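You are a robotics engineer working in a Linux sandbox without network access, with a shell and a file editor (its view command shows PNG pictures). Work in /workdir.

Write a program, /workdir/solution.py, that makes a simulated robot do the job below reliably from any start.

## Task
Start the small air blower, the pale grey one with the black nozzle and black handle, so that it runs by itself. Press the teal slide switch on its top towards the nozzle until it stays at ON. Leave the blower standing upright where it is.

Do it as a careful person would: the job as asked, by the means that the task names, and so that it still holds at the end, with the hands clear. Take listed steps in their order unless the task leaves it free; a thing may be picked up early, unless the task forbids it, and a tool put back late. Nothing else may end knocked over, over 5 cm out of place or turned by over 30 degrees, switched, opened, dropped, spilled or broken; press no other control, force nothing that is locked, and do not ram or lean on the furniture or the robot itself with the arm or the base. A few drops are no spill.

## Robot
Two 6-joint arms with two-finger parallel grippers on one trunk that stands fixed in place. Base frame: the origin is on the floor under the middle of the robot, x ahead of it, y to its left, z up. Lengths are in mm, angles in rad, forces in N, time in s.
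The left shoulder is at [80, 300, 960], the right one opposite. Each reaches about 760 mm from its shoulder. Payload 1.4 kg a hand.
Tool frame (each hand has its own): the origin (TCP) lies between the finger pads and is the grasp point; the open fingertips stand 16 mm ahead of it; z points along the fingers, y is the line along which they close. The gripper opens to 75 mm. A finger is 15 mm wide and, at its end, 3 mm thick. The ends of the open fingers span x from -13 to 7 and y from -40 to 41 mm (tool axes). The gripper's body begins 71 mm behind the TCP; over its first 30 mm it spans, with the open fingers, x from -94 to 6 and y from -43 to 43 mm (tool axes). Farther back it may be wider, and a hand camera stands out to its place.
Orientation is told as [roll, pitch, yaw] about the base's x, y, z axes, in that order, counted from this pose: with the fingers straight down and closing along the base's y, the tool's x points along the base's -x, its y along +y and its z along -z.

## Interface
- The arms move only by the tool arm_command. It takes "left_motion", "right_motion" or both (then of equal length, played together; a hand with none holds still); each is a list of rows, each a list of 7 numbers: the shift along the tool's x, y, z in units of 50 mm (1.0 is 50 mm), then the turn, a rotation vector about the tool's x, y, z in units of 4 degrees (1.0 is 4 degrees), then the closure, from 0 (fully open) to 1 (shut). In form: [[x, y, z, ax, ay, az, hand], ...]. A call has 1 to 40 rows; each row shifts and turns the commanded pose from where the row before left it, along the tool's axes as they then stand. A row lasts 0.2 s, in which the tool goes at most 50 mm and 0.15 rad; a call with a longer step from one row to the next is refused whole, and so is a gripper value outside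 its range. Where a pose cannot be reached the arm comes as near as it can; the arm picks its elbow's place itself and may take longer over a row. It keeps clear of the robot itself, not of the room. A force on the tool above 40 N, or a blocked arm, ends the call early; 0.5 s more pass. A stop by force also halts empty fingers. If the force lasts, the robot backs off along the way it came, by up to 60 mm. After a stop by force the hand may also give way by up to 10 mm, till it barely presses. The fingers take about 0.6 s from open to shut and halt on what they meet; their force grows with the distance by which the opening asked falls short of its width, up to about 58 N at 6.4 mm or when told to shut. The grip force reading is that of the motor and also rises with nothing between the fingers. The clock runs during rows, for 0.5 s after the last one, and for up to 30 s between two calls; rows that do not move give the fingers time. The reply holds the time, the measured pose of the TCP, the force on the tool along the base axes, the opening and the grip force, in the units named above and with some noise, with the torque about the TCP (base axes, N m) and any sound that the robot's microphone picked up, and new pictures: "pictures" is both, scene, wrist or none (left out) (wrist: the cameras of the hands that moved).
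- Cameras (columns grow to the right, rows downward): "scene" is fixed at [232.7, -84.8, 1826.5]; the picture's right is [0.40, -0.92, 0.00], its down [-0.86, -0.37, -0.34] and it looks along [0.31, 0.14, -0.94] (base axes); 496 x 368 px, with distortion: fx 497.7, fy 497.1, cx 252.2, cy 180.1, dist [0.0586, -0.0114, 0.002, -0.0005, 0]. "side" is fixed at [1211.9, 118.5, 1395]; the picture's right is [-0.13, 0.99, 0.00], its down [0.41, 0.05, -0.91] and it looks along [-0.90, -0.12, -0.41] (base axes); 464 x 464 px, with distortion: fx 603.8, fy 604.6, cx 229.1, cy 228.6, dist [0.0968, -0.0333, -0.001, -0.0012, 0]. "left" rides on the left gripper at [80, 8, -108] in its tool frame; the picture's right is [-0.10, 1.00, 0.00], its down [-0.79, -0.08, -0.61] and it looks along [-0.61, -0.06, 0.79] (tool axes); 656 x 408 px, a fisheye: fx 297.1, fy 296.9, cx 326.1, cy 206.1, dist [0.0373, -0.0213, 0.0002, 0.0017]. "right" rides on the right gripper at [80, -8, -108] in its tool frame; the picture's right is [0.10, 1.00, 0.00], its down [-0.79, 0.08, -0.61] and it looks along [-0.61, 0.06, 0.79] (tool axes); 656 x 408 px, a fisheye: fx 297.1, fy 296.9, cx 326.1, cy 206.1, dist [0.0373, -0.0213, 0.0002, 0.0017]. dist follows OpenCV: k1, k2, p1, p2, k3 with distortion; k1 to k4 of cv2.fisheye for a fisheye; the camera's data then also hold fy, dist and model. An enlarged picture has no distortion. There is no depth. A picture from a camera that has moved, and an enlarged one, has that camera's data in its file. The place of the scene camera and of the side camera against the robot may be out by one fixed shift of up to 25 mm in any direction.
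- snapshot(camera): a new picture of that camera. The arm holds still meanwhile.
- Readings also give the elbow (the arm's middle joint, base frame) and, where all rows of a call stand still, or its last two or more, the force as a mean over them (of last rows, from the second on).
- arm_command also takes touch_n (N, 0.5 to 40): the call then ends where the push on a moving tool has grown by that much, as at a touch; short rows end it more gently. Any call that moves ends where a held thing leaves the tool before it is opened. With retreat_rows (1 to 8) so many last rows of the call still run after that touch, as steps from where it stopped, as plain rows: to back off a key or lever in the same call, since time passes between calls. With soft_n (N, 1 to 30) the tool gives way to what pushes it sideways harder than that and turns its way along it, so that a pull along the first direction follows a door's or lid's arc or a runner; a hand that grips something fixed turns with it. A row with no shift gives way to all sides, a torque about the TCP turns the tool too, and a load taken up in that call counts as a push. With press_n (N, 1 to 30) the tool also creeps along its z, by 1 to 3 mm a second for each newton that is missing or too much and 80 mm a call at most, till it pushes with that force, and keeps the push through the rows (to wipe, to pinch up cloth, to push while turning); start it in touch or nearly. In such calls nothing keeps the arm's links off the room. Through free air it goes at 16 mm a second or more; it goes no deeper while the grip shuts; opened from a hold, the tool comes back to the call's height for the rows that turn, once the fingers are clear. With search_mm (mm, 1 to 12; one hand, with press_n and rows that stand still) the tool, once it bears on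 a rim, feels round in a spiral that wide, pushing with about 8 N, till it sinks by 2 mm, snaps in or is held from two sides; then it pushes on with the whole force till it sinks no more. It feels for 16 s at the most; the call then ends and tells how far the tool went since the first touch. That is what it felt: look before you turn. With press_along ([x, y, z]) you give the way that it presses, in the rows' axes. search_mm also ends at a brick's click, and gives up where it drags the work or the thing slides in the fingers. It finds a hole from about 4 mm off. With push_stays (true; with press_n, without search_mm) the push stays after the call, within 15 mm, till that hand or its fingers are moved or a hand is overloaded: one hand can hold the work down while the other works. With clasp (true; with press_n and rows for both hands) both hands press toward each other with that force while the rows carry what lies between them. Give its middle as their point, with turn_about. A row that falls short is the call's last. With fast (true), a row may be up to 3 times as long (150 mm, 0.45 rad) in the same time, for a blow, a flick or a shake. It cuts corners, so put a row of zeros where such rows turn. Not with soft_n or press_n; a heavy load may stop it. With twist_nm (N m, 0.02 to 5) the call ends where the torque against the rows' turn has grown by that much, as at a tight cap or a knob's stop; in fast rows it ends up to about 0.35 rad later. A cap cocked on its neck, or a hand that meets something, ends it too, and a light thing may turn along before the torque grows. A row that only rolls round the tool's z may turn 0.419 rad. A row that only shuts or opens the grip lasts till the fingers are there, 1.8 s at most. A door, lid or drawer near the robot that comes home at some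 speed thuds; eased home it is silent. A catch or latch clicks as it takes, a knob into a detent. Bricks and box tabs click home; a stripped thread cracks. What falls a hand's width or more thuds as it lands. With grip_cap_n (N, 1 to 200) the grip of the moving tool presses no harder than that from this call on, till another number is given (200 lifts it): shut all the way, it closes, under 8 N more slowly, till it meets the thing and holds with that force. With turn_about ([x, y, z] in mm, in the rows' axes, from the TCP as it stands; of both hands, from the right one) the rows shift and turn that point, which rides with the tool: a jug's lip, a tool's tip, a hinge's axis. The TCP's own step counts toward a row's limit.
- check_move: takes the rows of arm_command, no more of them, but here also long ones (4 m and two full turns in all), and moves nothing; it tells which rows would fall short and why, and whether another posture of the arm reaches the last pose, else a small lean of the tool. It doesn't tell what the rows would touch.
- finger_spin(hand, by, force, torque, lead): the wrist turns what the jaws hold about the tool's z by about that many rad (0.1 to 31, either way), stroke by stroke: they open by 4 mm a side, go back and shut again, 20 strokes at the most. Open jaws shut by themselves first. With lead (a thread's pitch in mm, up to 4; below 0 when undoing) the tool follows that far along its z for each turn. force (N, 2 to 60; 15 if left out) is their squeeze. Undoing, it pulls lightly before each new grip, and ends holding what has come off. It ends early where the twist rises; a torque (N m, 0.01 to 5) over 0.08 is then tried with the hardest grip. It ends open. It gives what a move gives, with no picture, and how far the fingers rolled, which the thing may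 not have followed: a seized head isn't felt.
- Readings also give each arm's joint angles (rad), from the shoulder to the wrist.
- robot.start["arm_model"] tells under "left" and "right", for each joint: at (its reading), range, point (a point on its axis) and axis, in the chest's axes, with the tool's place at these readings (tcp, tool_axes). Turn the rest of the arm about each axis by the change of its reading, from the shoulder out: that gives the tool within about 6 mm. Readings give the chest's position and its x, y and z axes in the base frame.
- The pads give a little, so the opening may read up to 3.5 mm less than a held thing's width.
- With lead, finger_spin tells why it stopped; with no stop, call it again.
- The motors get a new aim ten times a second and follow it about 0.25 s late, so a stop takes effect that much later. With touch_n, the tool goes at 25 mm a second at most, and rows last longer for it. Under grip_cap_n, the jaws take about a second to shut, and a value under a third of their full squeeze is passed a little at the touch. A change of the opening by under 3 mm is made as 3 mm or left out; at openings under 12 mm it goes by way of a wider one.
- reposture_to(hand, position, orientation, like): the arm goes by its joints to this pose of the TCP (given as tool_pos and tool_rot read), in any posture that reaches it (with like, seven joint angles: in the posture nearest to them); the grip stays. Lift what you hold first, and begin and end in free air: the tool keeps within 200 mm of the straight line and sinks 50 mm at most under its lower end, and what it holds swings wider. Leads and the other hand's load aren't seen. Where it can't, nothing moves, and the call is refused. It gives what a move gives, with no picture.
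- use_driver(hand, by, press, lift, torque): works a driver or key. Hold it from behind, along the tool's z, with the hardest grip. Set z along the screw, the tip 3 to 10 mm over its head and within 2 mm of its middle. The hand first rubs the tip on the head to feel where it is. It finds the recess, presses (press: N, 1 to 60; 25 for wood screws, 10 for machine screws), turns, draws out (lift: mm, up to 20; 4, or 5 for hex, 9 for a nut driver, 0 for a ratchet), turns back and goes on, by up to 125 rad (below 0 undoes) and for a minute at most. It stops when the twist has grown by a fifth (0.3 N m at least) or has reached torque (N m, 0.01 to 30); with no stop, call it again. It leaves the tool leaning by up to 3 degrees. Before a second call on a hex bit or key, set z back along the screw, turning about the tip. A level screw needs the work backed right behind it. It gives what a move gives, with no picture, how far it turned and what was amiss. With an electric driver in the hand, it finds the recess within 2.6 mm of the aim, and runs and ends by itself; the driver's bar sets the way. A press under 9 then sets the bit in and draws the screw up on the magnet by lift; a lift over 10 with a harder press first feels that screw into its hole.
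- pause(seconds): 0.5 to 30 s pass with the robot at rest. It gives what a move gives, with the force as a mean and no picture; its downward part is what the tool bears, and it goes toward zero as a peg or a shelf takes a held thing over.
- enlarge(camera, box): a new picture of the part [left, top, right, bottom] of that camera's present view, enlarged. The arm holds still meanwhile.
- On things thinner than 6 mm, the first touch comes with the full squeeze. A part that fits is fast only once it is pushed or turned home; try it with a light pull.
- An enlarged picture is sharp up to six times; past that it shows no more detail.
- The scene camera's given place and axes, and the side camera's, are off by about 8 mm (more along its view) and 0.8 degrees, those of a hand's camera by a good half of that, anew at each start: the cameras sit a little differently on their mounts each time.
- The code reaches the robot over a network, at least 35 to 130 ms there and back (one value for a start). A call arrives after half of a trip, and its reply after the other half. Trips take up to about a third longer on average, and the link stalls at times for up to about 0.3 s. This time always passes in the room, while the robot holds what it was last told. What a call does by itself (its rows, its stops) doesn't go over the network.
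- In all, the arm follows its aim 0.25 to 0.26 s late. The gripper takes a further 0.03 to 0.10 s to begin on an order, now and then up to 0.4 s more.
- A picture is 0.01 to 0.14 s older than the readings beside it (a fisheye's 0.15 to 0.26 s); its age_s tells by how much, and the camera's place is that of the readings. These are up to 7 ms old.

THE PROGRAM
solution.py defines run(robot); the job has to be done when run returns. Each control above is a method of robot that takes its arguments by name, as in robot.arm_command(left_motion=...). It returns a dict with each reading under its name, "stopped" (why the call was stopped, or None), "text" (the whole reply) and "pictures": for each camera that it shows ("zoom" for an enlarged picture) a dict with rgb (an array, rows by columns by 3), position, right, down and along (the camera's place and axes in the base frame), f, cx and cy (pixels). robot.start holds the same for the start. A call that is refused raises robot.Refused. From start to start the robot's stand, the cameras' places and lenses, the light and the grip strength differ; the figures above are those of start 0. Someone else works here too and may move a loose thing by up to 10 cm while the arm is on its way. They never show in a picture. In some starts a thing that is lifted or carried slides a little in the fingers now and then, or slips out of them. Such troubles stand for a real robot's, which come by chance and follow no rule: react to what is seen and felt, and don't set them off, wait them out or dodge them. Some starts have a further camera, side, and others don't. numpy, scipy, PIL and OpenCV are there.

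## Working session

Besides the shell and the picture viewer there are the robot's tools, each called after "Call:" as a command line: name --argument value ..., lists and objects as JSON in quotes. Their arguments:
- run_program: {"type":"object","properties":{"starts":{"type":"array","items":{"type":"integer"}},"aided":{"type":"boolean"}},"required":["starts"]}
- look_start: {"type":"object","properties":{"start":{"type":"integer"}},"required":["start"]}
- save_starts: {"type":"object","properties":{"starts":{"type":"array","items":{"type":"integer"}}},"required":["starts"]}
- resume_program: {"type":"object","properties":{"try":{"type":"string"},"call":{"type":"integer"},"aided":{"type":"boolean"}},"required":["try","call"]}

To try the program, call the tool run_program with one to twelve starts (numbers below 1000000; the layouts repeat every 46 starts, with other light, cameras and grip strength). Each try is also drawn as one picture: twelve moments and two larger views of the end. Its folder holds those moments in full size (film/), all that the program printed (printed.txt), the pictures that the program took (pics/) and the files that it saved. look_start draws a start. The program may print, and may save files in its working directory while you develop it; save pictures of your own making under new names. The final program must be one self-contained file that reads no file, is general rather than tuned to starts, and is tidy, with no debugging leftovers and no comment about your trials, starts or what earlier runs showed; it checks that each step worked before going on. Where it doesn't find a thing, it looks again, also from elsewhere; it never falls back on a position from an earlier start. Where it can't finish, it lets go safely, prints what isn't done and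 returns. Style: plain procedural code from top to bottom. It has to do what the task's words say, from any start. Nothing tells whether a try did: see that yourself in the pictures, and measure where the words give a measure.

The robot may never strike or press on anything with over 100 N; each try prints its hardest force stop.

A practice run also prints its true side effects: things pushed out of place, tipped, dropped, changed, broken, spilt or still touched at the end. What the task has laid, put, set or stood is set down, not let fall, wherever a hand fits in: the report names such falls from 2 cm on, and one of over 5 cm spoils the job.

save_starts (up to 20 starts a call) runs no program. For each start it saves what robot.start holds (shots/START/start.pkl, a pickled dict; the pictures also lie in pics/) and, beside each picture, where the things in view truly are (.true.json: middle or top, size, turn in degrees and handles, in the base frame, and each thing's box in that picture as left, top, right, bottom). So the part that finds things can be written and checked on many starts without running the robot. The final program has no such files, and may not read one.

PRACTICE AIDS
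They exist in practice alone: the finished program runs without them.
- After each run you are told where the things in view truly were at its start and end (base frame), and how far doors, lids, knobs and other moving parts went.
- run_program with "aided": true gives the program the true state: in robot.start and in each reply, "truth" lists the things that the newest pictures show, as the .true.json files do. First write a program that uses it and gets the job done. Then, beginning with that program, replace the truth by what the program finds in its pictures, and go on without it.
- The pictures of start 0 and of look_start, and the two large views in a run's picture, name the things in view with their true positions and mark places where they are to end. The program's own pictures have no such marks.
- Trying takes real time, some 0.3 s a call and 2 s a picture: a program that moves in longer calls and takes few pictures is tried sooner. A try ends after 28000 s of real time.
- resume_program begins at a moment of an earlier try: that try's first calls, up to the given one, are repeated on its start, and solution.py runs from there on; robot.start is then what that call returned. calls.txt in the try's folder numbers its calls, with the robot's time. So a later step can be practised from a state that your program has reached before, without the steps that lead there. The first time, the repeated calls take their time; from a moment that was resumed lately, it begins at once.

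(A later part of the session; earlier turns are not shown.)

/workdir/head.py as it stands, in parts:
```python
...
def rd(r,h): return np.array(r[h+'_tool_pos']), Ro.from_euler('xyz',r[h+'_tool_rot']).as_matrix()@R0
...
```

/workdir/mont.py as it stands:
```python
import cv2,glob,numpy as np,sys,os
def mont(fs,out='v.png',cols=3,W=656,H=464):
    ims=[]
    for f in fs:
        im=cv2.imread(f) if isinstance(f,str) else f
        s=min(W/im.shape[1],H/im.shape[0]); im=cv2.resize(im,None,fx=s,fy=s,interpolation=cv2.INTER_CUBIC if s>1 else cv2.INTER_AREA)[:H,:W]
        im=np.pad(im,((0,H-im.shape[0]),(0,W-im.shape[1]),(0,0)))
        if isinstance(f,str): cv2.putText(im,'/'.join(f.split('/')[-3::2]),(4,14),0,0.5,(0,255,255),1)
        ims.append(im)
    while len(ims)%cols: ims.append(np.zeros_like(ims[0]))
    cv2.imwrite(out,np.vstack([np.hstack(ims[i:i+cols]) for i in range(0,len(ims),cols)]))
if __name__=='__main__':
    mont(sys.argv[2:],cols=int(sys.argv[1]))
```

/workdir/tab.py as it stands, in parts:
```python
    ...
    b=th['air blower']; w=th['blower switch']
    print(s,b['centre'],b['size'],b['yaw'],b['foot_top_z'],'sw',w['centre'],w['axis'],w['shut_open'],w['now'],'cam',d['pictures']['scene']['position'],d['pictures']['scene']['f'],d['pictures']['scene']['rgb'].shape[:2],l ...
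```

View /workdir/v.png

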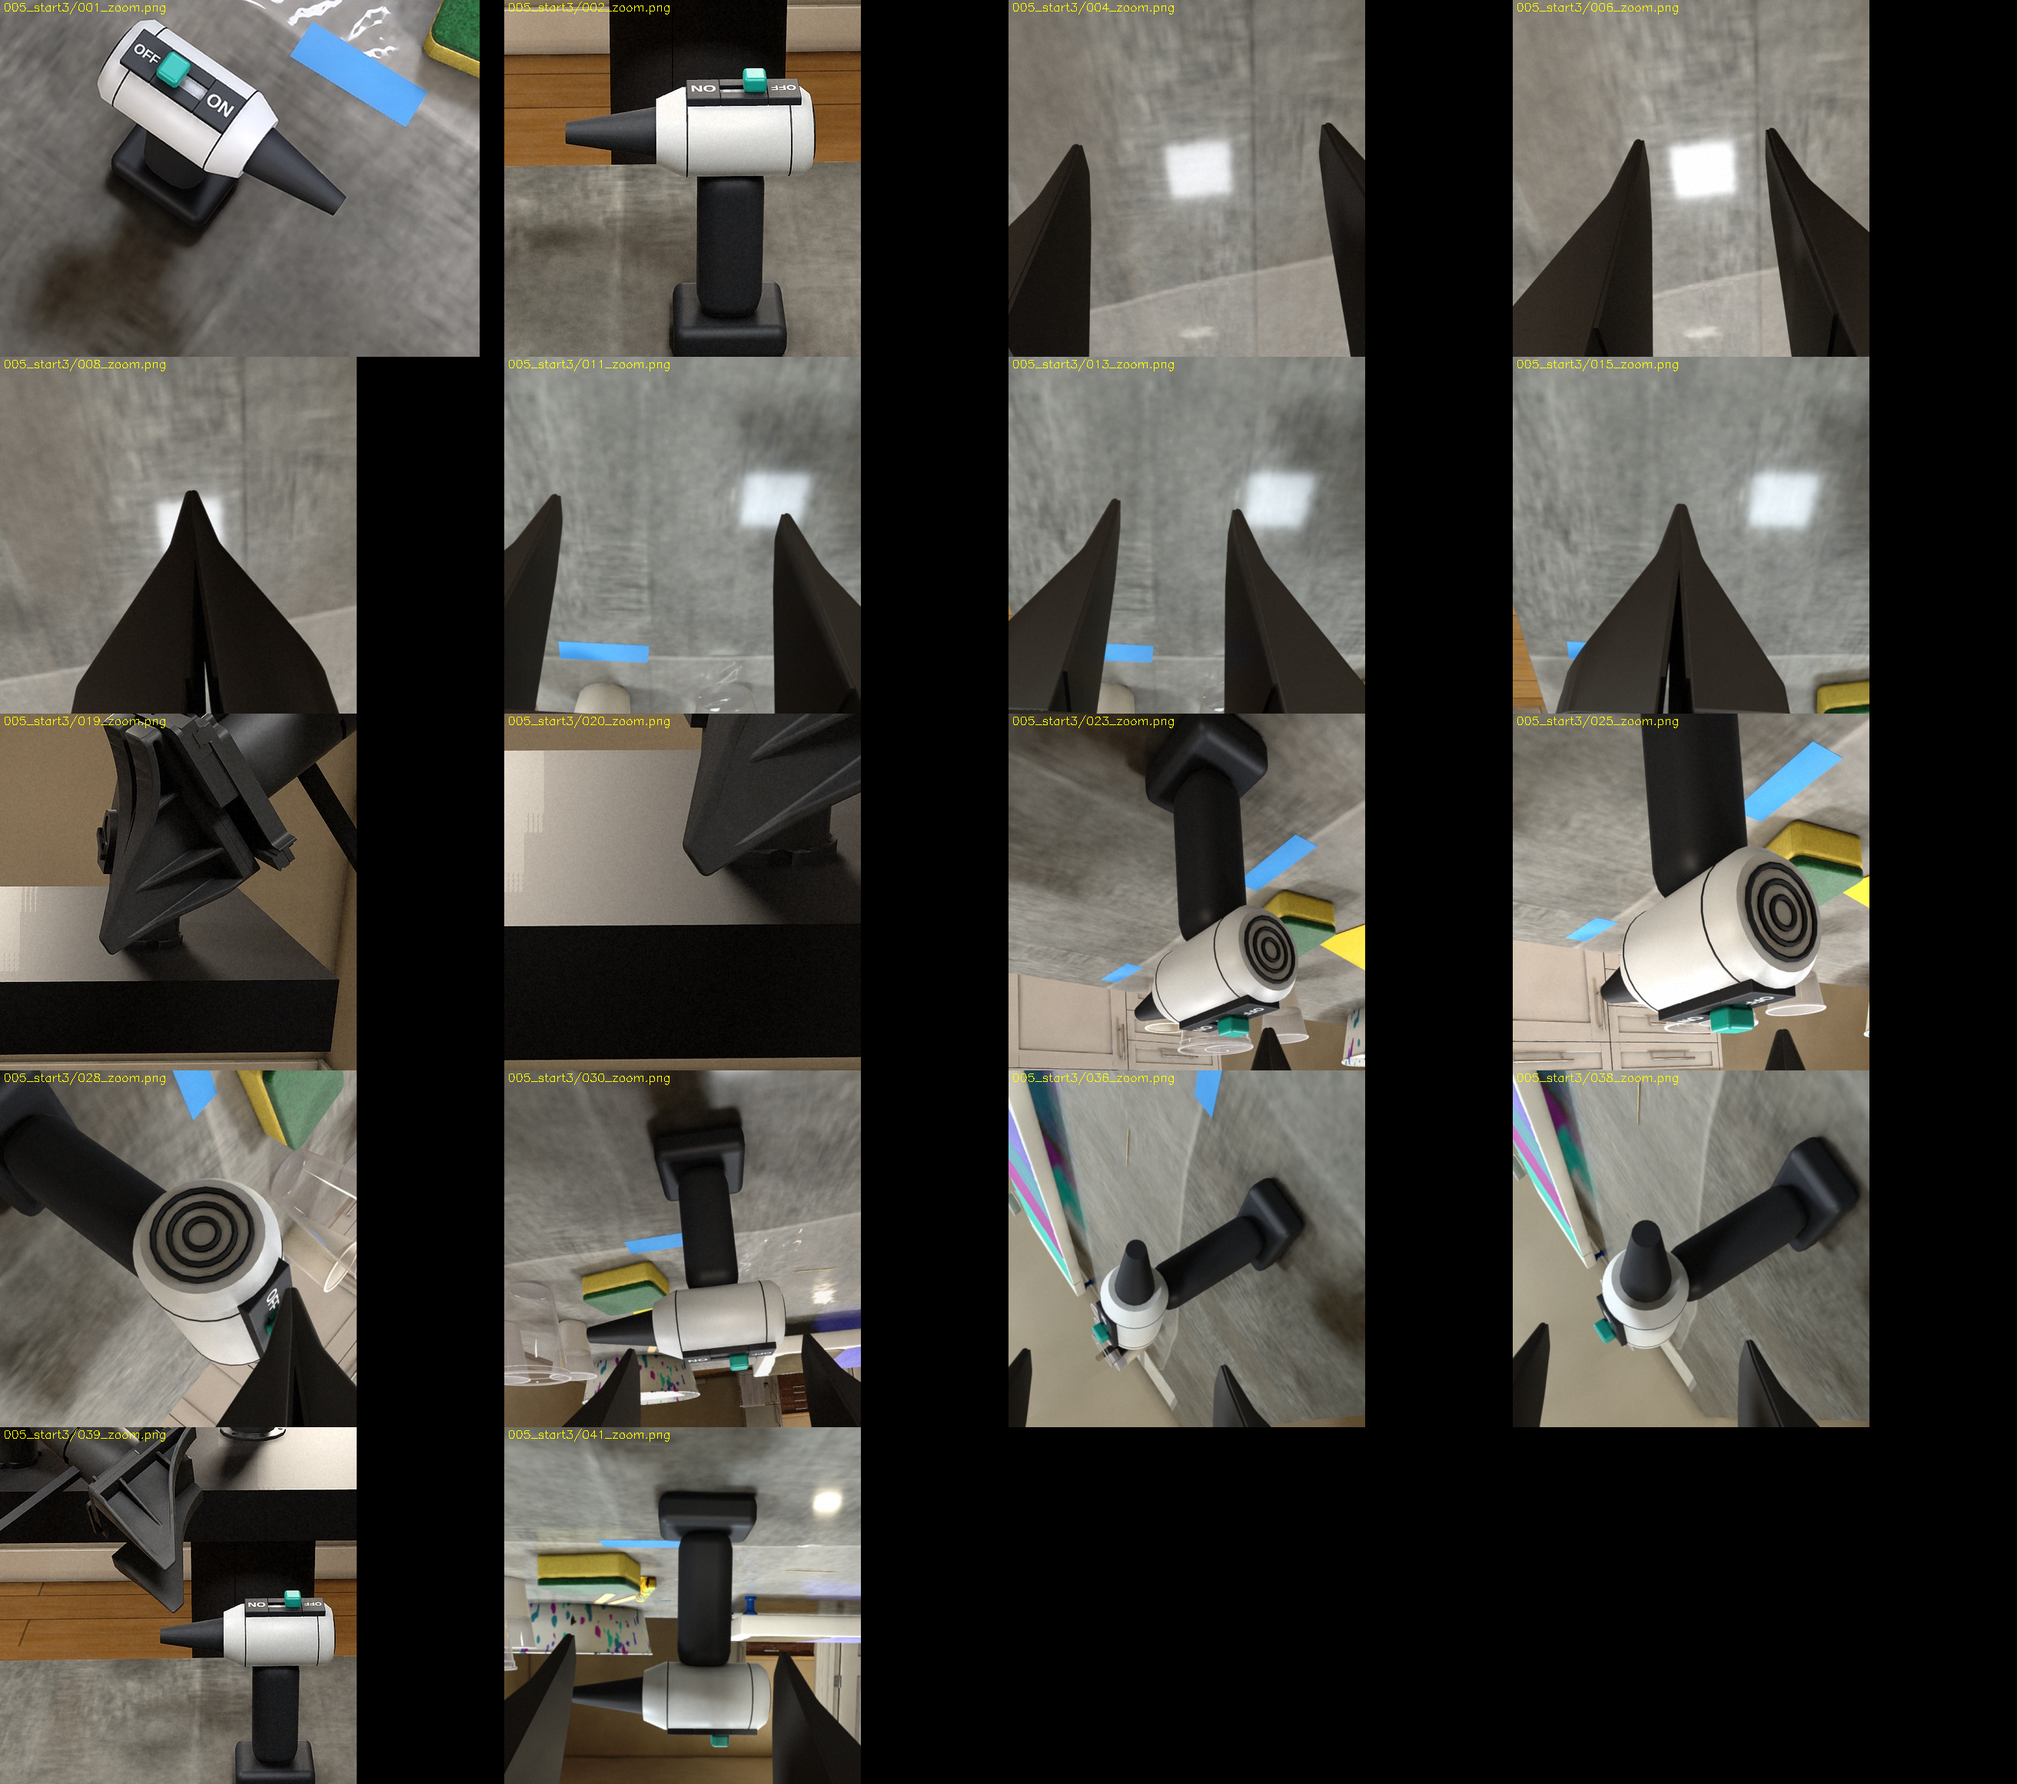

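```bash
cd /workdir; cat > vis.py <<'E'
import itertools
import numpy as np, cv2
from scipy.spatial.transform import Rotation as Ro
from scipy.ndimage import map_coordinates
BACK,DARK,PALE,TEAL,HIDDEN=0,1,2,3,4
def unit(v): return np.asarray(v,float)/np.linalg.norm(v)
def rbox(lo,hi,r):
    lo,hi=np.array(lo,float),np.array(hi,float)
    n=np.array([unit(d) for d in itertools.product((-1,0,1),repeat=3) if any(d) and (r>0 or np.abs(d).sum()==1)])
    d=n@(lo+hi)/2+np.abs(n)@((hi-lo)/2-r)+r
    return n,d,np.array(list(itertools.product(*zip(lo,hi))))
def cone(x0,r0,x1,r1,zc):
    a=np.linspace(0,2*np.pi,32,endpoint=False); k=(r1-r0)/(x1-x0)
    n=np.column_stack([np.full(32,-k),np.cos(a),np.sin(a)]); d=r0-k*x0+zc*np.sin(a)
    r=max(r0,r1)
    return np.vstack([n,[-1,0,0],[1,0,0]]),np.r_[d,-x0,x1],np.array(list(itertools.product((x0,x1),(-r,r),(zc-r,zc+r))))
P0=dict(zc=127,nr1=6,nr0=12.5,nx=41,cr=15.5,cx=26,bx=-36,br=18.5,be=-41,gr=15.5,ge=-42,px0=-33,px1=26,pw=10,pz=149,kw=6,kl=6,kt=163,kr=2,
        hx0=-17,hx1=19,hw=14,hr=7,hz0=10,hz1=112,fx0=-30,fx1=32,fw=23,fz=16,fr=4,R=23,tip=88,ptop=153,kx=-12,kb=153)
def blower(s=0,P=P0):
    g=type('G',(),P); zc=g.zc
    return [(DARK,cone(g.nx,g.nr0,g.tip,g.nr1,zc)),(PALE,cone(g.cx,g.R,g.nx,g.cr,zc)),(PALE,cone(g.bx,g.R,g.cx,g.R,zc)),(PALE,cone(g.be,g.br,g.bx,g.R,zc)),
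            (DARK,cone(g.ge,g.gr,g.be,g.gr,zc)),(DARK,rbox([g.px0,-g.pw,g.pz],[g.px1,g.pw,g.ptop],0)),
            (TEAL,rbox([g.kx+s-g.kl,-g.kw,g.kb],[g.kx+s+g.kl,g.kw,g.kt],g.kr)),
            (DARK,rbox([g.hx0,-g.hw,g.hz0],[g.hx1,g.hw,g.hz1],g.hr)),(DARK,rbox([g.fx0,-g.fw,0],[g.fx1,g.fw,g.fz],g.fr))]
def axes(c): return np.column_stack([c['right'],c['down'],c['along']])
def pixel(c,d):
    """camera-frame directions -> pixels of the picture"""
    if c.get('model')=='fisheye':
        r=np.hypot(d[...,0],d[...,1])+1e-9; t=np.arctan2(r,d[...,2]); k=c['dist']
        s=t*(1+k[0]*t**2+k[1]*t**4+k[2]*t**6+k[3]*t**8)/r
        x,y=d[...,0]*s,d[...,1]*s
    else:
        x,y=d[...,0]/d[...,2],d[...,1]/d[...,2]
        if 'dist' in c:
            k1,k2,p1,p2,k3=c['dist']; q=x*x+y*y; s=1+k1*q+k2*q*q+k3*q**3
            x,y=x*s+2*p1*x*y+p2*(q+2*x*x),y*s+p1*(q+2*y*y)+2*p2*x*y
    return np.stack([c['cx']+c['f']*x,c['cy']+c.get('fy',c['f'])*y],-1)
def view(c,point,half,size):
    """pinhole view of picture c centred on point"""
    A=Ro.from_matrix(axes(c)).as_matrix(); z=unit(point-c['position']); x=unit(np.cross(A[:,1],z)); V=np.column_stack([x,np.cross(z,x),z])
    f=size/2*np.linalg.norm(point-c['position'])/half
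    g=(np.arange(size)-(size-1)/2)/f
    rays=np.stack([*np.meshgrid(g,g),np.ones((size,size))],-1)
    uv=pixel(c,rays@(A.T@V).T).astype(np.float32)
    rgb=cv2.remap(c['rgb'],uv[...,0],uv[...,1],cv2.INTER_CUBIC,borderMode=cv2.BORDER_REPLICATE).astype(np.float32)
    H,W=c['rgb'].shape[:2]
    ok=(uv[...,0]>=0)&(uv[...,0]<=W-1)&(uv[...,1]>=0)&(uv[...,1]<=H-1)
    return dict(rgb=rgb,ok=ok,p=np.array(c['position']),R=V,f=f,size=size,rays=rays.astype(np.float32))
def render(v,parts,p,R):
    size=v['size']; lab=np.zeros((size,size),np.uint8); dep=np.full((size,size),np.inf,np.float32)
    o=R.T@(v['p']-p); M=R.T@v['R']
    for l,(n,d,box) in parts:
        q=(box-o)@M
        if q[:,2].min()>1:
            uv=q[:,:2]/q[:,2:]*v['f']+(size-1)/2
            a=np.clip(np.floor(uv.min(0)),0,size).astype(int); b=np.clip(np.ceil(uv.max(0))+1,0,size).astype(int)
        else: a,b=(0,0),(size,size)
        w=np.s_[a[1]:b[1],a[0]:b[0]]
        ray=v['rays'][w]
        if ray.size==0: continue
        gap=d-n@o; gap[np.abs(gap)<1e-6]=1e-6
        if not (gap<0).any(): continue
        m=((n@M)/gap[:,None]).astype(np.float32); flat=ray.reshape(-1,3).T
        near=(m[gap<0]@flat).min(0).reshape(ray.shape[:2]); far=(m[gap>0]@flat).max(0).reshape(ray.shape[:2])
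        t=1/np.maximum(near,1e-9)
        hit=(near>far)&(near>0)&(t<dep[w])
        lab[w][hit]=l; dep[w][hit]=t[hit]
    return lab,dep
def outline(v,lab,dep):
    out=[]
    for l in (TEAL,DARK,PALE):
        m=cv2.GaussianBlur((lab==l).astype(np.float32),(0,0),1.2)
        gy,gx=np.gradient(m)
        others={TEAL:(BACK,DARK,PALE),DARK:(BACK,PALE),PALE:(BACK,)}[l]
        other=np.isin(lab,others)
        for dy,dx in ((0,1),(1,0),(0,-1),(-1,0)):
            y,x=np.nonzero(((lab==l)&np.roll(other,(-dy,-dx),(0,1)))[3:-3,3:-3]); y+=3; x+=3
            n=-np.column_stack([gx[y,x]+gx[y+dy,x+dx],gy[y,x]+gy[y+dy,x+dx]]); ln=np.linalg.norm(n,axis=1); n/=ln[:,None]+1e-9
            k=(n@[dx,dy]>0.7)&(ln>0.25)
            z=np.minimum(dep[y,x],dep[y+dy,x+dx])
            out.append(np.column_stack([x+dx/2,y+dy/2,n,z,np.full(len(x),l),lab[y+dy,x+dx]])[k])
    return np.vstack(out)
def channels(v):
    r,g,b=cv2.GaussianBlur(v['rgb'],(0,0),0.8).transpose(2,0,1)
    grey=(r+g+b)/3
    return np.sqrt(np.maximum(grey,0)+10)*8, np.clip(np.minimum(g,1.25*b)-r,0,None)/(g+25)*120
def measure(v,E,reach):
    grey,teal=channels(v)
    s=np.arange(-reach-1,reach+1.01,0.5)
    xy=E[:,None,:2]+s[None,:,None]*E[:,None,2:4]
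    at=[xy[...,1],xy[...,0]]
    prof=np.where((E[:,5]==TEAL)[:,None],-map_coordinates(teal,at,order=1,mode='nearest'),map_coordinates(grey,at,order=1,mode='nearest'))
    ok=map_coordinates(v['ok'].astype(np.uint8),at,order=0).astype(bool)
    g=prof[:,2:]-prof[:,:-2]; s=s[1:-1]
    pale=E[:,5]==PALE
    g[pale]=np.abs(g[pale])
    g[~(ok[:,2:]&ok[:,:-2])]=0
    peak=(g[:,1:-1]>=g[:,2:])&(g[:,1:-1]>g[:,:-2])
    sc=np.where(peak,np.sqrt(np.maximum(g[:,1:-1],0))*np.exp(-0.5*(s[1:-1]/reach)**2),0)
    j=sc.argmax(1)+1; i=np.arange(len(E))
    a,b,c=g[i,j-1],g[i,j],g[i,j+1]
    off=s[j]+0.25*(a-c)/np.minimum(a-2*b+c,-1e-6)
    seen=ok[:,len(s)//2+1]
    w=np.clip((b-1.5)/4,0,1)*(sc.max(1)>0)*np.where(pale,0.3,1)*seen
    return np.where(w>0,off,0),w,seen
def jac(v,E,p,R,mid):
    c=(v['size']-1)/2; x=(E[:,0]-c)/v['f']; y=(E[:,1]-c)/v['f']; z=E[:,4]
    X=np.column_stack([x*z,y*z,z])@v['R'].T+v['p']
    g=(np.column_stack([E[:,2],E[:,3],-E[:,2]*x-E[:,3]*y])*(v['f']/z)[:,None])@v['R'].T
    return np.column_stack([g,np.cross(X-(p+R@mid),g),(g@R[:,0])*(E[:,5]==TEAL)])
MID=np.array([10.,0,110])
def refine(v,p,R,s,P=P0,reaches=(14,10,7,5,3,2,2),slide=False):
    for reach in reaches:
        E=outline(v,*render(v,blower(s,P),p,R))
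        off,w,seen=measure(v,E,reach)
        J=jac(v,E,p,R,MID); x=np.zeros(7)
        damp=np.diag([1/30]*3+[10]*3+[0.3 if slide else 1e3])**2*10
        for k in range(6):
            e=off-J@x; ww=w/(1+(e/(0.3*reach if k else 1e3))**2)**2
            x=np.linalg.solve((J.T*ww)@J+damp,(J.T*ww)@off)
        c=p+R@MID+x[:3]; R=Ro.from_rotvec(x[3:6]).as_matrix()@R; p=c-R@MID; s+=x[6]
    good=(np.abs(off-J@x)<1)&(w>0.1)
    return p,R,s,good[seen&(E[:,5]!=PALE)].mean()
def overlay(v,parts,p,R,k=2):
    im=cv2.resize(np.clip((np.maximum(v['rgb'],0)/255)**0.7*255,0,255).astype(np.uint8)[:,:,::-1],None,fx=k,fy=k,interpolation=cv2.INTER_CUBIC)
    E=outline(v,*render(v,parts,p,R))
    for e in E[::2]: im[int(round((e[1]+.5)*k-.5)),int(round((e[0]+.5)*k-.5))]={DARK:(0,255,255),PALE:(255,0,0),TEAL:(0,0,255)}[int(e[5])]
    return im
def teal_blob(v):
    t=channels(v)[1]>45
    n,l,st,ce=cv2.connectedComponentsWithStats(t.astype(np.uint8))
    return [(ce[i],st[i,4]) for i in range(1,n)]
E
cat > t2.py <<'E'
import json,pickle,time
from vis import *
from mont import mont
np.set_printoptions(precision=2,suppress=True,linewidth=170)
def load(f):
    c={k:(np.array(v) if isinstance(v,list) else v) for k,v in json.load(open(f[:-3]+'json')).items()}; c['rgb']=cv2.imread(f)[:,:,::-1].copy(); return c
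if __name__=='__main__':
  L=[(f'runs/005_start3/pics/{n:03d}_zoom.png',520) for n in (1,2,23,25,28,30,36,38,39,41)]+[(f'runs/003_start0/pics/{n:03d}_zoom.png',620) for n in (1,2)]
  ims=[];S=[]
  for f,x in L:
    c=load(f); p=np.array([x,0,760.]); R=Ro.from_euler('z',-90,degrees=True).as_matrix()
    v=view(c,p+R@[15,0,90],120,320)
    K=p+R@[-12,0,158]; q=(K-v['p'])@v['R']; uv=q[:2]/q[2]*v['f']+159.5
    ce,a=min([b for b in teal_blob(v) if b[1]>20],key=lambda b:np.linalg.norm(b[0]-uv))
    p=p+v['R']@np.r_[(ce-uv)/v['f']*q[2],0]
    t=time.time(); p,R,s,q=refine(v,p,R,0,reaches=(20,20,14,14,10,7,5,3,3,3))
    print(f,p,Ro.from_matrix(R).as_euler('xyz',degrees=True),round(q,2),time.time()-t)
    ims.append(overlay(v,blower(),p,R)); S.append((f,p,R))
  pickle.dump(S,open('poses.pkl','wb'))
  mont(ims,cols=4,W=500,H=500)
E
python3 t2.py
```

```text
runs/005_start3/pics/001_zoom.png [523.32  18.16 816.26] [  3.5    0.01 -90.18] 0.76 0.19043922424316406
runs/005_start3/pics/002_zoom.png [505.52   7.84 777.67] [ -0.35  -0.16 -91.06] 0.71 0.1645832061767578
runs/005_start3/pics/023_zoom.png [528.48  -7.34 768.86] [  1.65  -1.48 -90.84] 0.62 0.25266575813293457
runs/005_start3/pics/025_zoom.png [528.27  -7.   768.55] [  2.12  -1.52 -91.08] 0.65 0.22576117515563965
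runs/005_start3/pics/028_zoom.png [523.37  -5.09 775.69] [  1.67  -1.28 -91.74] 0.68 0.27846217155456543
runs/005_start3/pics/030_zoom.png [523.52  -5.73 766.71] [  1.94  -1.39 -88.57] 0.71 0.28787827491760254
runs/005_start3/pics/036_zoom.png [529.79   7.36 752.84] [  0.37  -3.65 -90.01] 0.76 0.2664773464202881
runs/005_start3/pics/038_zoom.png [529.75   7.8  755.97] [  0.68  -3.49 -89.99] 0.76 0.2355024814605713
runs/005_start3/pics/039_zoom.png [506.48   7.68 778.17] [ -0.11  -0.21 -91.17] 0.69 0.24519848823547363
runs/005_start3/pics/041_zoom.png [535.06  -8.36 759.95] [  2.65  -4.3  -86.86] 0.59 0.2698554992675781
runs/003_start0/pics/001_zoom.png [608.65 -21.78 770.56] [  0.49  -0.93 -89.62] 0.77 0.24706244468688965
runs/003_start0/pics/002_zoom.png [604.85 -13.98 768.82] [ -0.94  -0.43 -90.06] 0.63 0.17357230186462402
```

View /workdir/v.png

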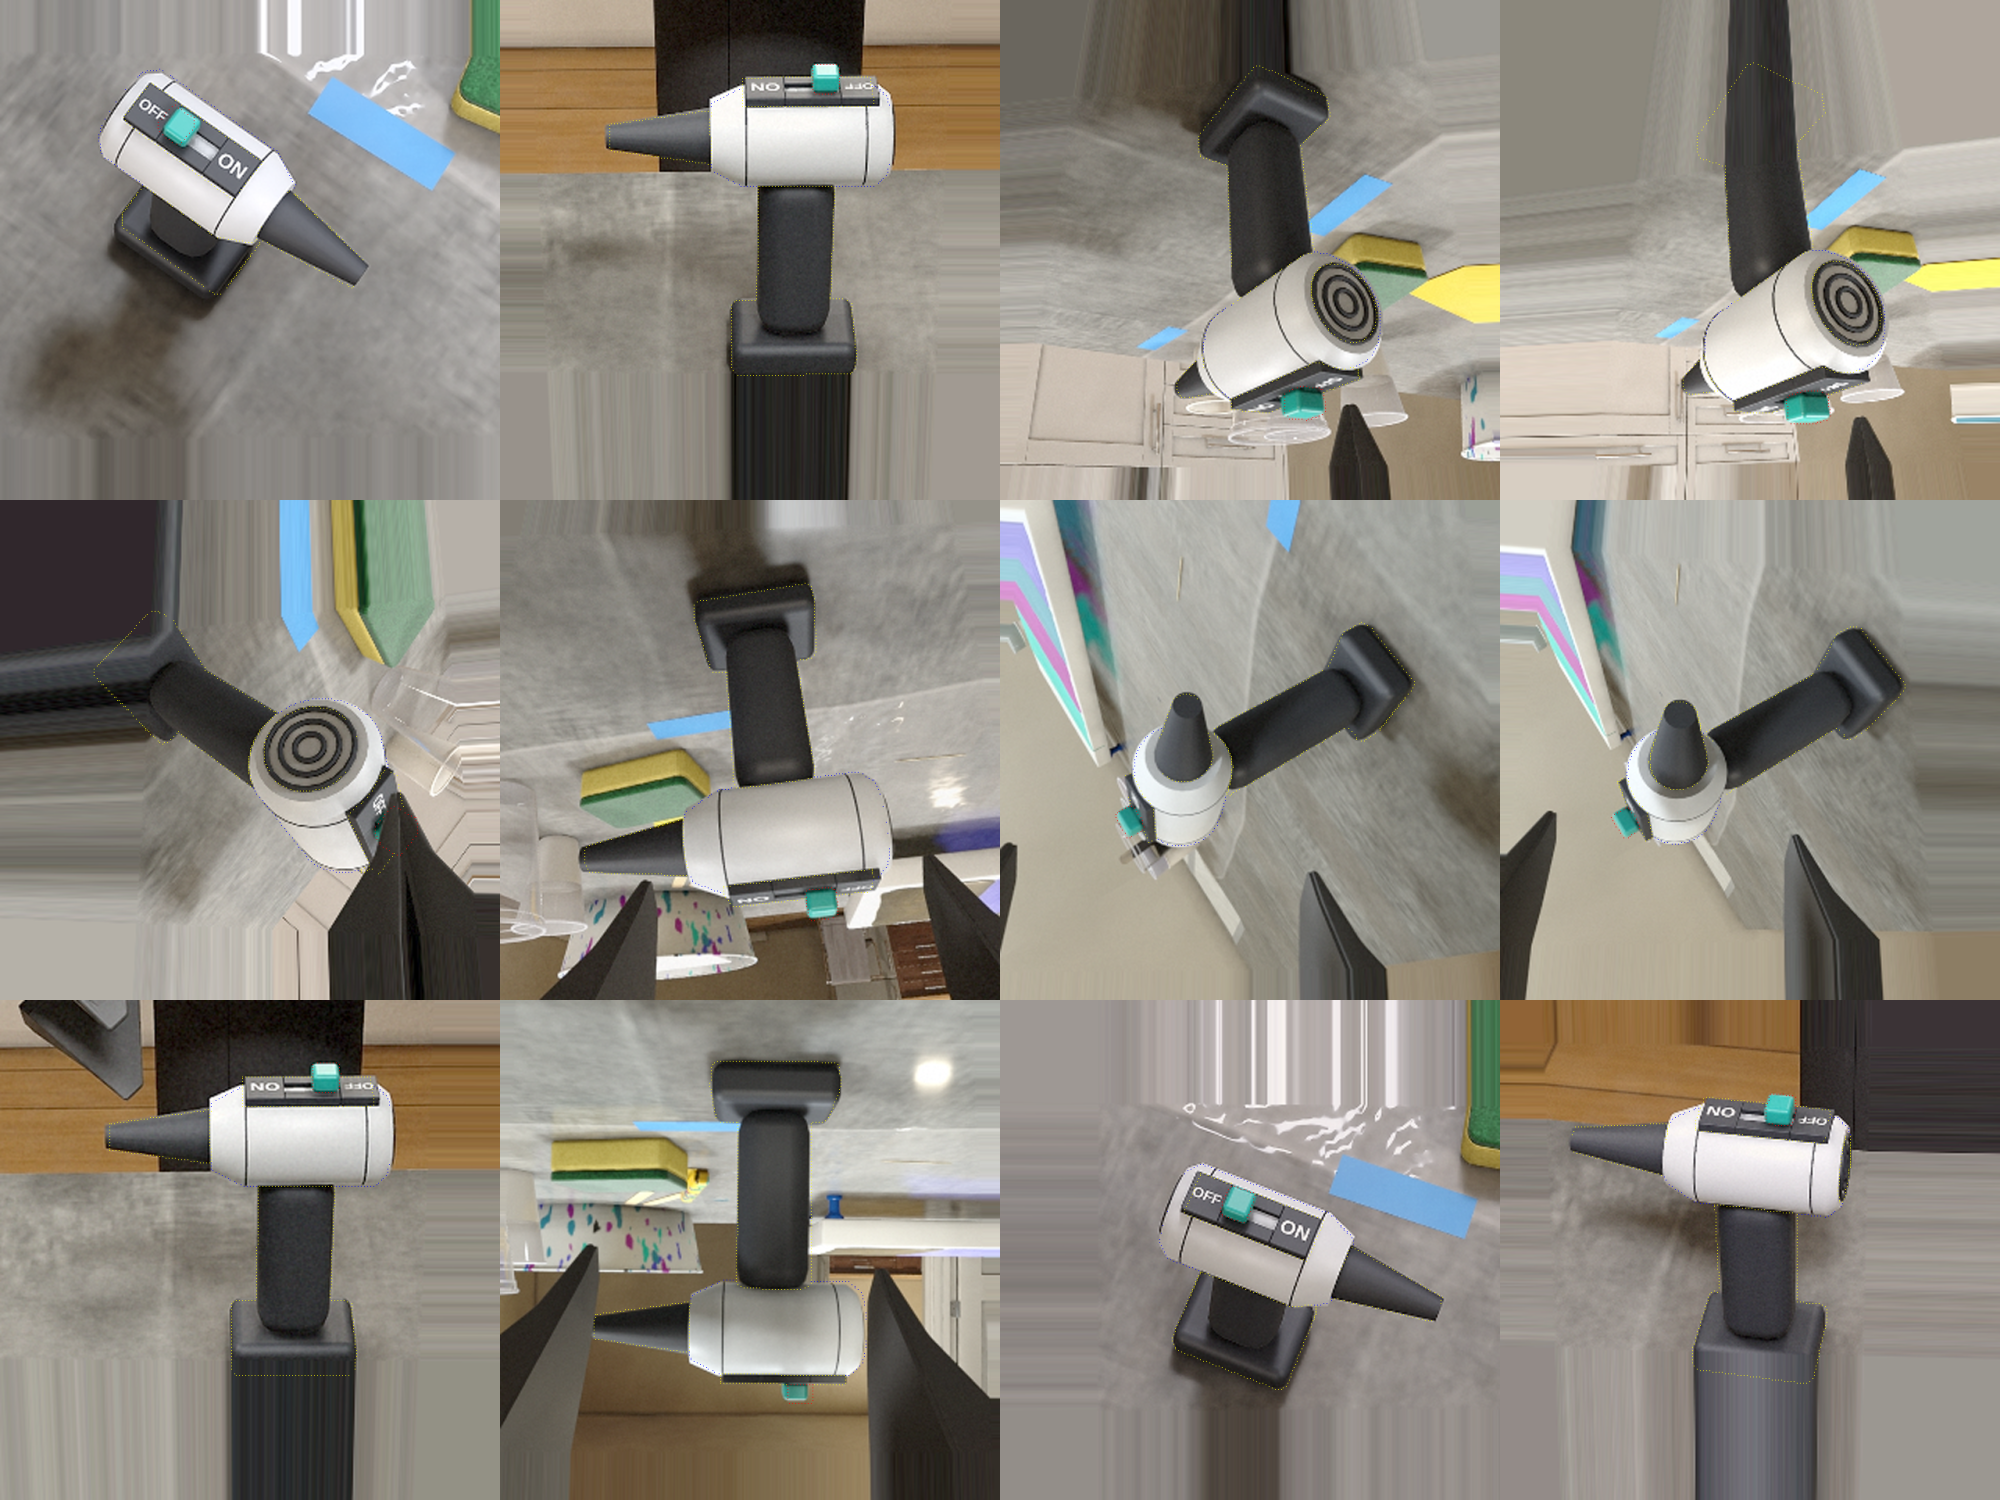

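```bash
cd /workdir; cat > t3.py <<'E'
from t2 import *
from scipy.ndimage import distance_transform_edt as edt
S=pickle.load(open('poses.pkl','rb'))
P=dict(P0); free=[k for k in P if k not in ('tip','ge','ptop','kb')]
V=[]
for f,p,R in S:
    c=load(f); V.append(view(c,p+R@[15,0,90],112,520))
def sdf(lab,l):
    m=(lab==l).astype(np.uint8)
    d=np.where(m>0,0.5-cv2.distanceTransform(m,cv2.DIST_L2,cv2.DIST_MASK_PRECISE),cv2.distanceTransform(1-m,cv2.DIST_L2,cv2.DIST_MASK_PRECISE)-0.5)
    return cv2.GaussianBlur(d,(0,0),0.8)
for it,reach in enumerate((6,4,3,3,3)):
    n=len(free); H=np.zeros((n+6*len(S),)*2); b=np.zeros(len(H))
    for i,((f,p,R),v) in enumerate(zip(S,V)):
        lab,dep=render(v,blower(0,P),p,R); E=outline(v,lab,dep); off,w,seen=measure(v,E,reach)
        J=np.zeros((len(E),len(H))); J[:,n+6*i:n+6*i+6]=jac(v,E,p,R,MID)[:,:6]
        for j,k in enumerate(free):
            vals=[]
            for d in (-0.7,0.7):
                l2,_=render(v,blower(0,{**P,k:P[k]+d}),p,R); val=np.zeros(len(E))
                for l in (DARK,PALE,TEAL):
                    m=E[:,5]==l
                    if ((l2==l)!=(lab==l)).any(): val[m]=map_coordinates(sdf(l2,l),[E[m,1],E[m,0]],order=1)
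                vals.append(val)
            J[:,j]=np.clip((vals[0]-vals[1])/1.4,-6,6)
        ww=w/(1+(off/(0.4*reach))**2)**2
        H+=(J.T*ww)@J; b+=(J.T*ww)@off
    H[:n,:n]+=np.eye(n)*10
    x=np.linalg.solve(H+1e-6*np.eye(len(H)),b)
    for j,k in enumerate(free): P[k]+=x[j]
    for i,(f,p,R) in enumerate(S):
        d=x[n+6*i:n+6*i+6]; c=p+R@MID+d[:3]; R=Ro.from_rotvec(d[3:]).as_matrix()@R; S[i]=(f,c-R@MID,R)
    print({k:round(float(a),1) for k,a in P.items()},flush=True)
ims=[]
for (f,p,R),v in zip(S,V):
    p,R,s,q=refine(v,p,R,0,P,reaches=(3,3))
    print(f,p,Ro.from_matrix(R).as_euler('xyz',degrees=True),round(q,2)); ims.append(overlay(v,blower(0,P),p,R,1))
pickle.dump(P,open('P.pkl','wb'))
mont(ims,cols=4,W=520,H=520)
E
time python3 t3.py
```

```text
{'zc': 127.5, 'nr1': 5.6, 'nr0': 12.6, 'nx': 41.1, 'cr': 15.2, 'cx': 26.9, 'bx': -35.9, 'br': 17.6, 'be': -41.0, 'gr': 15.7, 'ge': -42.0, 'px0': -33.1, 'px1': 25.5, 'pw': 9.8, 'pz': 148.7, 'kw': 6.1, 'kl': 6.0, 'kt': 162.5, 'kr': 2.1, 'hx0': -16.5, 'hx1': 18.4, 'hw': 14.3, 'hr': 8.3, 'hz0': 10.0, 'hz1': 111.6, 'fx0': -29.8, 'fx1': 31.7, 'fw': 22.8, 'fz': 17.3, 'fr': 4.7, 'R': 23.0, 'tip': 88.0, 'ptop': 153.0, 'kx': -11.2, 'kb': 153.0}
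{'zc': 127.8, 'nr1': 5.5, 'nr0': 12.7, 'nx': 41.0, 'cr': 15.7, 'cx': 27.0, 'bx': -36.0, 'br': 17.5, 'be': -41.0, 'gr': 15.8, 'ge': -42.0, 'px0': -33.7, 'px1': 25.3, 'pw': 9.8, 'pz': 148.6, 'kw': 6.2, 'kl': 5.9, 'kt': 162.3, 'kr': 2.2, 'hx0': -16.3, 'hx1': 18.3, 'hw': 14.4, 'hr': 8.8, 'hz0': 10.0, 'hz1': 111.2, 'fx0': -29.7, 'fx1': 31.4, 'fw': 22.6, 'fz': 18.3, 'fr': 5.0, 'R': 23.0, 'tip': 88.0, 'ptop': 153.0, 'kx': -11.0, 'kb': 153.0}
{'zc': 128.0, 'nr1': 5.4, 'nr0': 12.7, 'nx': 40.9, 'cr': 16.3, 'cx': 27.0, 'bx': -36.1, 'br': 17.5, 'be': -40.9, 'gr': 15.7, 'ge': -42.0, 'px0': -34.2, 'px1': 25.2, 'pw': 9.9, 'pz': 148.9, 'kw': 6.3, 'kl': 5.9, 'kt': 162.3, 'kr': 2.2, 'hx0': -16.3, 'hx1': 18.3, 'hw': 14.4, 'hr': 9.1, 'hz0': 10.0, 'hz1': 110.8, 'fx0': -29.6, 'fx1': 31.3, 'fw': 22.5, 'fz': 18.8, 'fr': 5.1, 'R': 23.0, 'tip': 88.0, 'ptop': 153.0, 'kx': -10.9, 'kb': 153.0}
{'zc': 128.0, 'nr1': 5.4, 'nr0': 12.7, 'nx': 40.8, 'cr': 16.7, 'cx': 27.1, 'bx': -36.1, 'br': 17.7, 'be': -40.9, 'gr': 15.7, 'ge': -42.0, 'px0': -34.5, 'px1': 25.1, 'pw': 9.8, 'pz': 148.7, 'kw': 6.3, 'kl': 5.9, 'kt': 162.2, 'kr': 2.1, 'hx0': -16.3, 'hx1': 18.3, 'hw': 14.5, 'hr': 9.4, 'hz0': 10.0, 'hz1': 110.6, 'fx0': -29.6, 'fx1': 31.3, 'fw': 22.4, 'fz': 19.2, 'fr': 5.2, 'R': 23.0, 'tip': 88.0, 'ptop': 153.0, 'kx': -11.0, 'kb': 153.0}
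{'zc': 128.1, 'nr1': 5.4, 'nr0': 12.7, 'nx': 40.8, 'cr': 17.0, 'cx': 27.1, 'bx': -36.1, 'br': 17.8, 'be': -40.9, 'gr': 15.7, 'ge': -42.0, 'px0': -34.5, 'px1': 25.1, 'pw': 9.9, 'pz': 149.0, 'kw': 6.3, 'kl': 5.9, 'kt': 162.2, 'kr': 2.2, 'hx0': -16.3, 'hx1': 18.3, 'hw': 14.5, 'hr': 9.6, 'hz0': 10.0, 'hz1': 110.5, 'fx0': -29.6, 'fx1': 31.2, 'fw': 22.3, 'fz': 19.4, 'fr': 5.3, 'R': 22.9, 'tip': 88.0, 'ptop': 153.0, 'kx': -11.0, 'kb': 153.0}
runs/005_start3/pics/001_zoom.png [523.82  20.1  808.4 ] [  2.81   0.7  -89.91] 0.78
runs/005_start3/pics/002_zoom.png [520.42   6.68 786.59] [ -0.66  -0.49 -90.08] 0.73
runs/005_start3/pics/023_zoom.png [525.84  -3.61 769.97] [  1.84  -1.45 -91.15] 0.86
runs/005_start3/pics/025_zoom.png [525.34  -3.35 769.07] [  1.92  -1.4  -91.21] 0.92
runs/005_start3/pics/028_zoom.png [523.57  -4.86 774.83] [  1.59  -1.29 -91.34] 0.76
runs/005_start3/pics/030_zoom.png [519.28  -6.02 767.33] [  1.73  -1.73 -90.71] 0.84
runs/005_start3/pics/036_zoom.png [530.13   7.2  752.89] [  0.79  -2.79 -89.56] 0.86
runs/005_start3/pics/038_zoom.png [529.9   7.5 755.7] [  0.91  -2.83 -89.71] 0.87
runs/005_start3/pics/039_zoom.png [520.98   6.51 787.14] [ -0.7   -0.5  -90.14] 0.75
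runs/005_start3/pics/041_zoom.png [530.8   -8.63 759.77] [ -0.19  -3.98 -88.19] 0.8
runs/003_start0/pics/001_zoom.png [604.63 -22.49 779.59] [  0.41  -1.03 -89.85] 0.93
runs/003_start0/pics/002_zoom.png [609.27 -13.06 771.35] [ -0.63  -0.42 -89.58] 0.84
real	1m26.616s
user	2m49.759s
sys	0m0.279s
```

View /workdir/v.png

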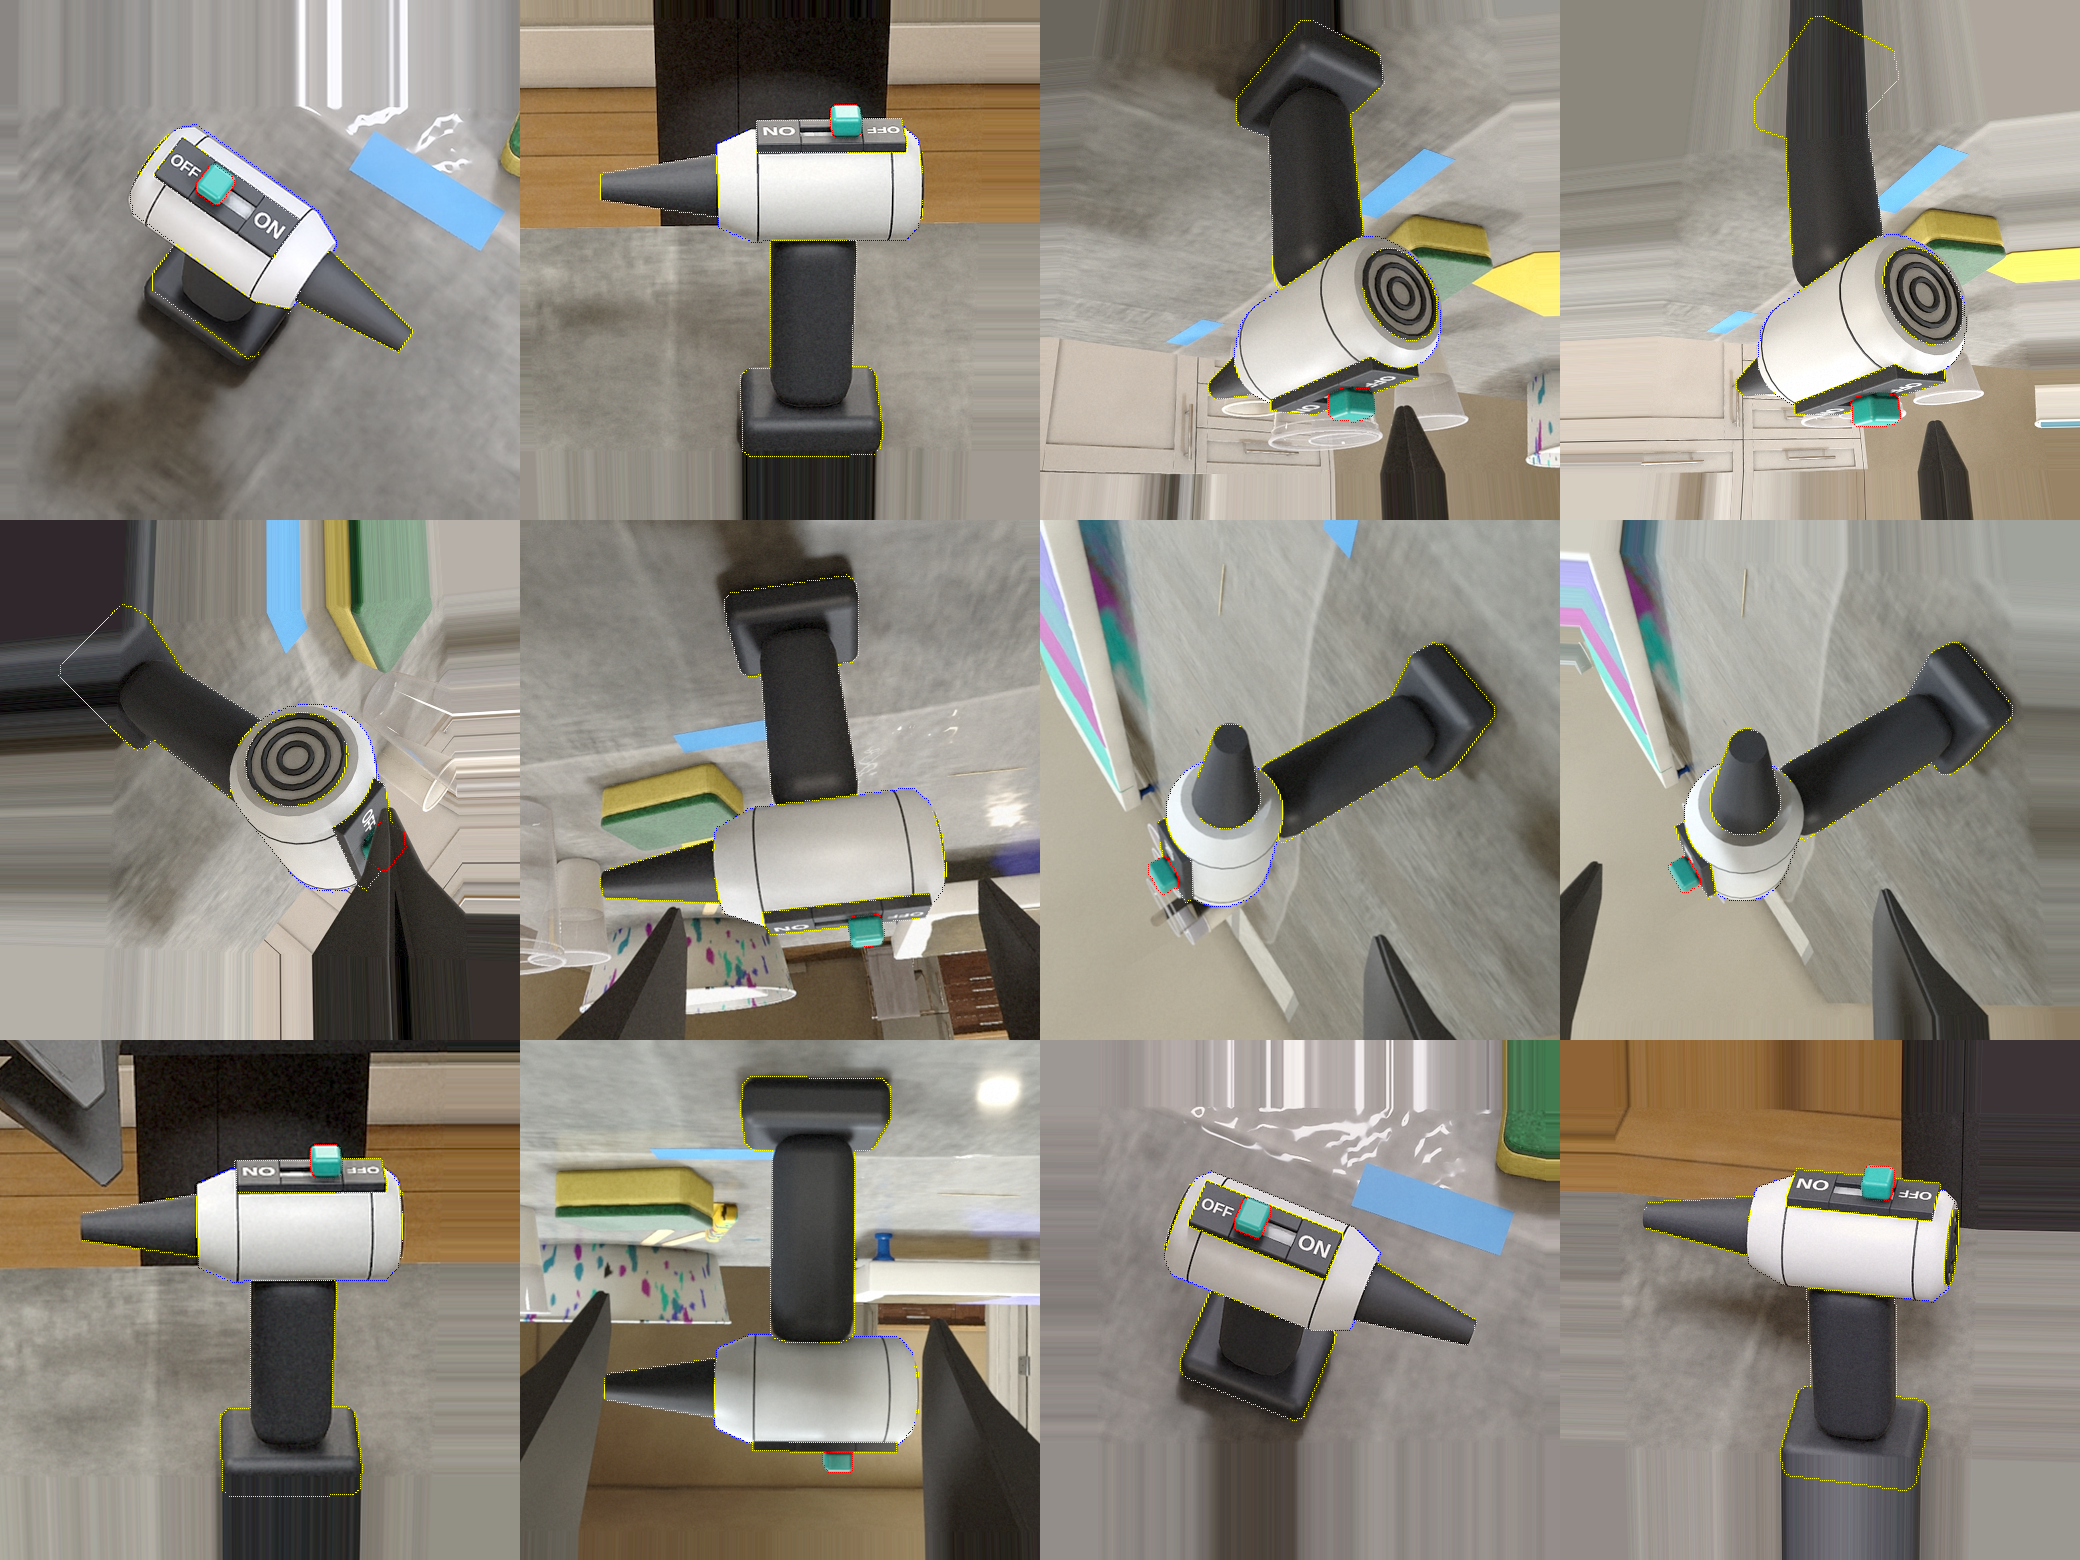

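```bash
cd /workdir; cat > t4.py <<'E'
from t2 import *
from head import rd
log=pickle.load(open('runs/005_start3/log.pkl','rb'))
r=[l for l in log if 'left_tool_pos' in l and abs(l['left_tool_pos'][1]-152)<3 and 'cam' not in l][0]
p,R=rd(r,'left'); print(p,R)
ims=[]
for n,k,cx,cz in ((19,4,-30,-30),(20,8,-15,-15)):
    c=load(f'runs/005_start3/pics/{n:03d}_zoom.png')
    g=(np.arange(800)-400)/k
    X,Z=np.meshgrid(g+cx,g+cz)
    W=np.stack([X,0*X,Z],-1)@R.T+p
    uv=pixel(c,(W-c['position'])@axes(c)).astype(np.float32)
    im=cv2.remap(c['rgb'],uv[...,0],uv[...,1],cv2.INTER_CUBIC)[:,:,::-1]
    im=((im/255)**0.55*255).astype(np.uint8).copy()
    for a in range(-130,80,10):
        u=int((a-cx)*k+400); cv2.line(im,(u,0),(u,799),(0,255,255) if a else (0,0,255),1); cv2.putText(im,str(a),(u,12),0,0.35,(0,255,0))
        u=int((a-cz)*k+400); cv2.line(im,(0,u),(799,u),(0,255,255) if a else (0,0,255),1); cv2.putText(im,str(a),(0,u),0,0.35,(0,255,0))
    ims.append(im)
cv2.imwrite('v.png',np.hstack(ims))
for l in log:
    if 'left_opening' in l and 'cam' not in l: print(l['left_opening'],l['right_opening'],l['left_grasp_force'],list(l['pictures']))
E
python3 t4.py
```

```text
[ 500.4  152.1 1032.1] [[-0.1   0.98  0.15]
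 [ 0.57  0.18 -0.8 ]
 [-0.82  0.01 -0.58]]
74.9 74.9 0.1 ['left']
38.0 74.9 0.0 ['left']
0.0 74.9 45.6 ['left']
0.0 74.9 45.4 ['right']
0.0 38.0 45.5 ['right']
0.0 0.0 45.9 ['right']
0.0 0.0 40.6 ['left']
0.0 0.0 40.7 ['left']
0.0 0.0 40.2 ['left']
0.0 0.0 40.5 ['left']
74.9 0.0 0.0 ['left']
74.9 74.9 0.1 ['right']
74.9 74.9 0.1 ['scene', 'right']
74.9 74.9 0.0 ['right']
```

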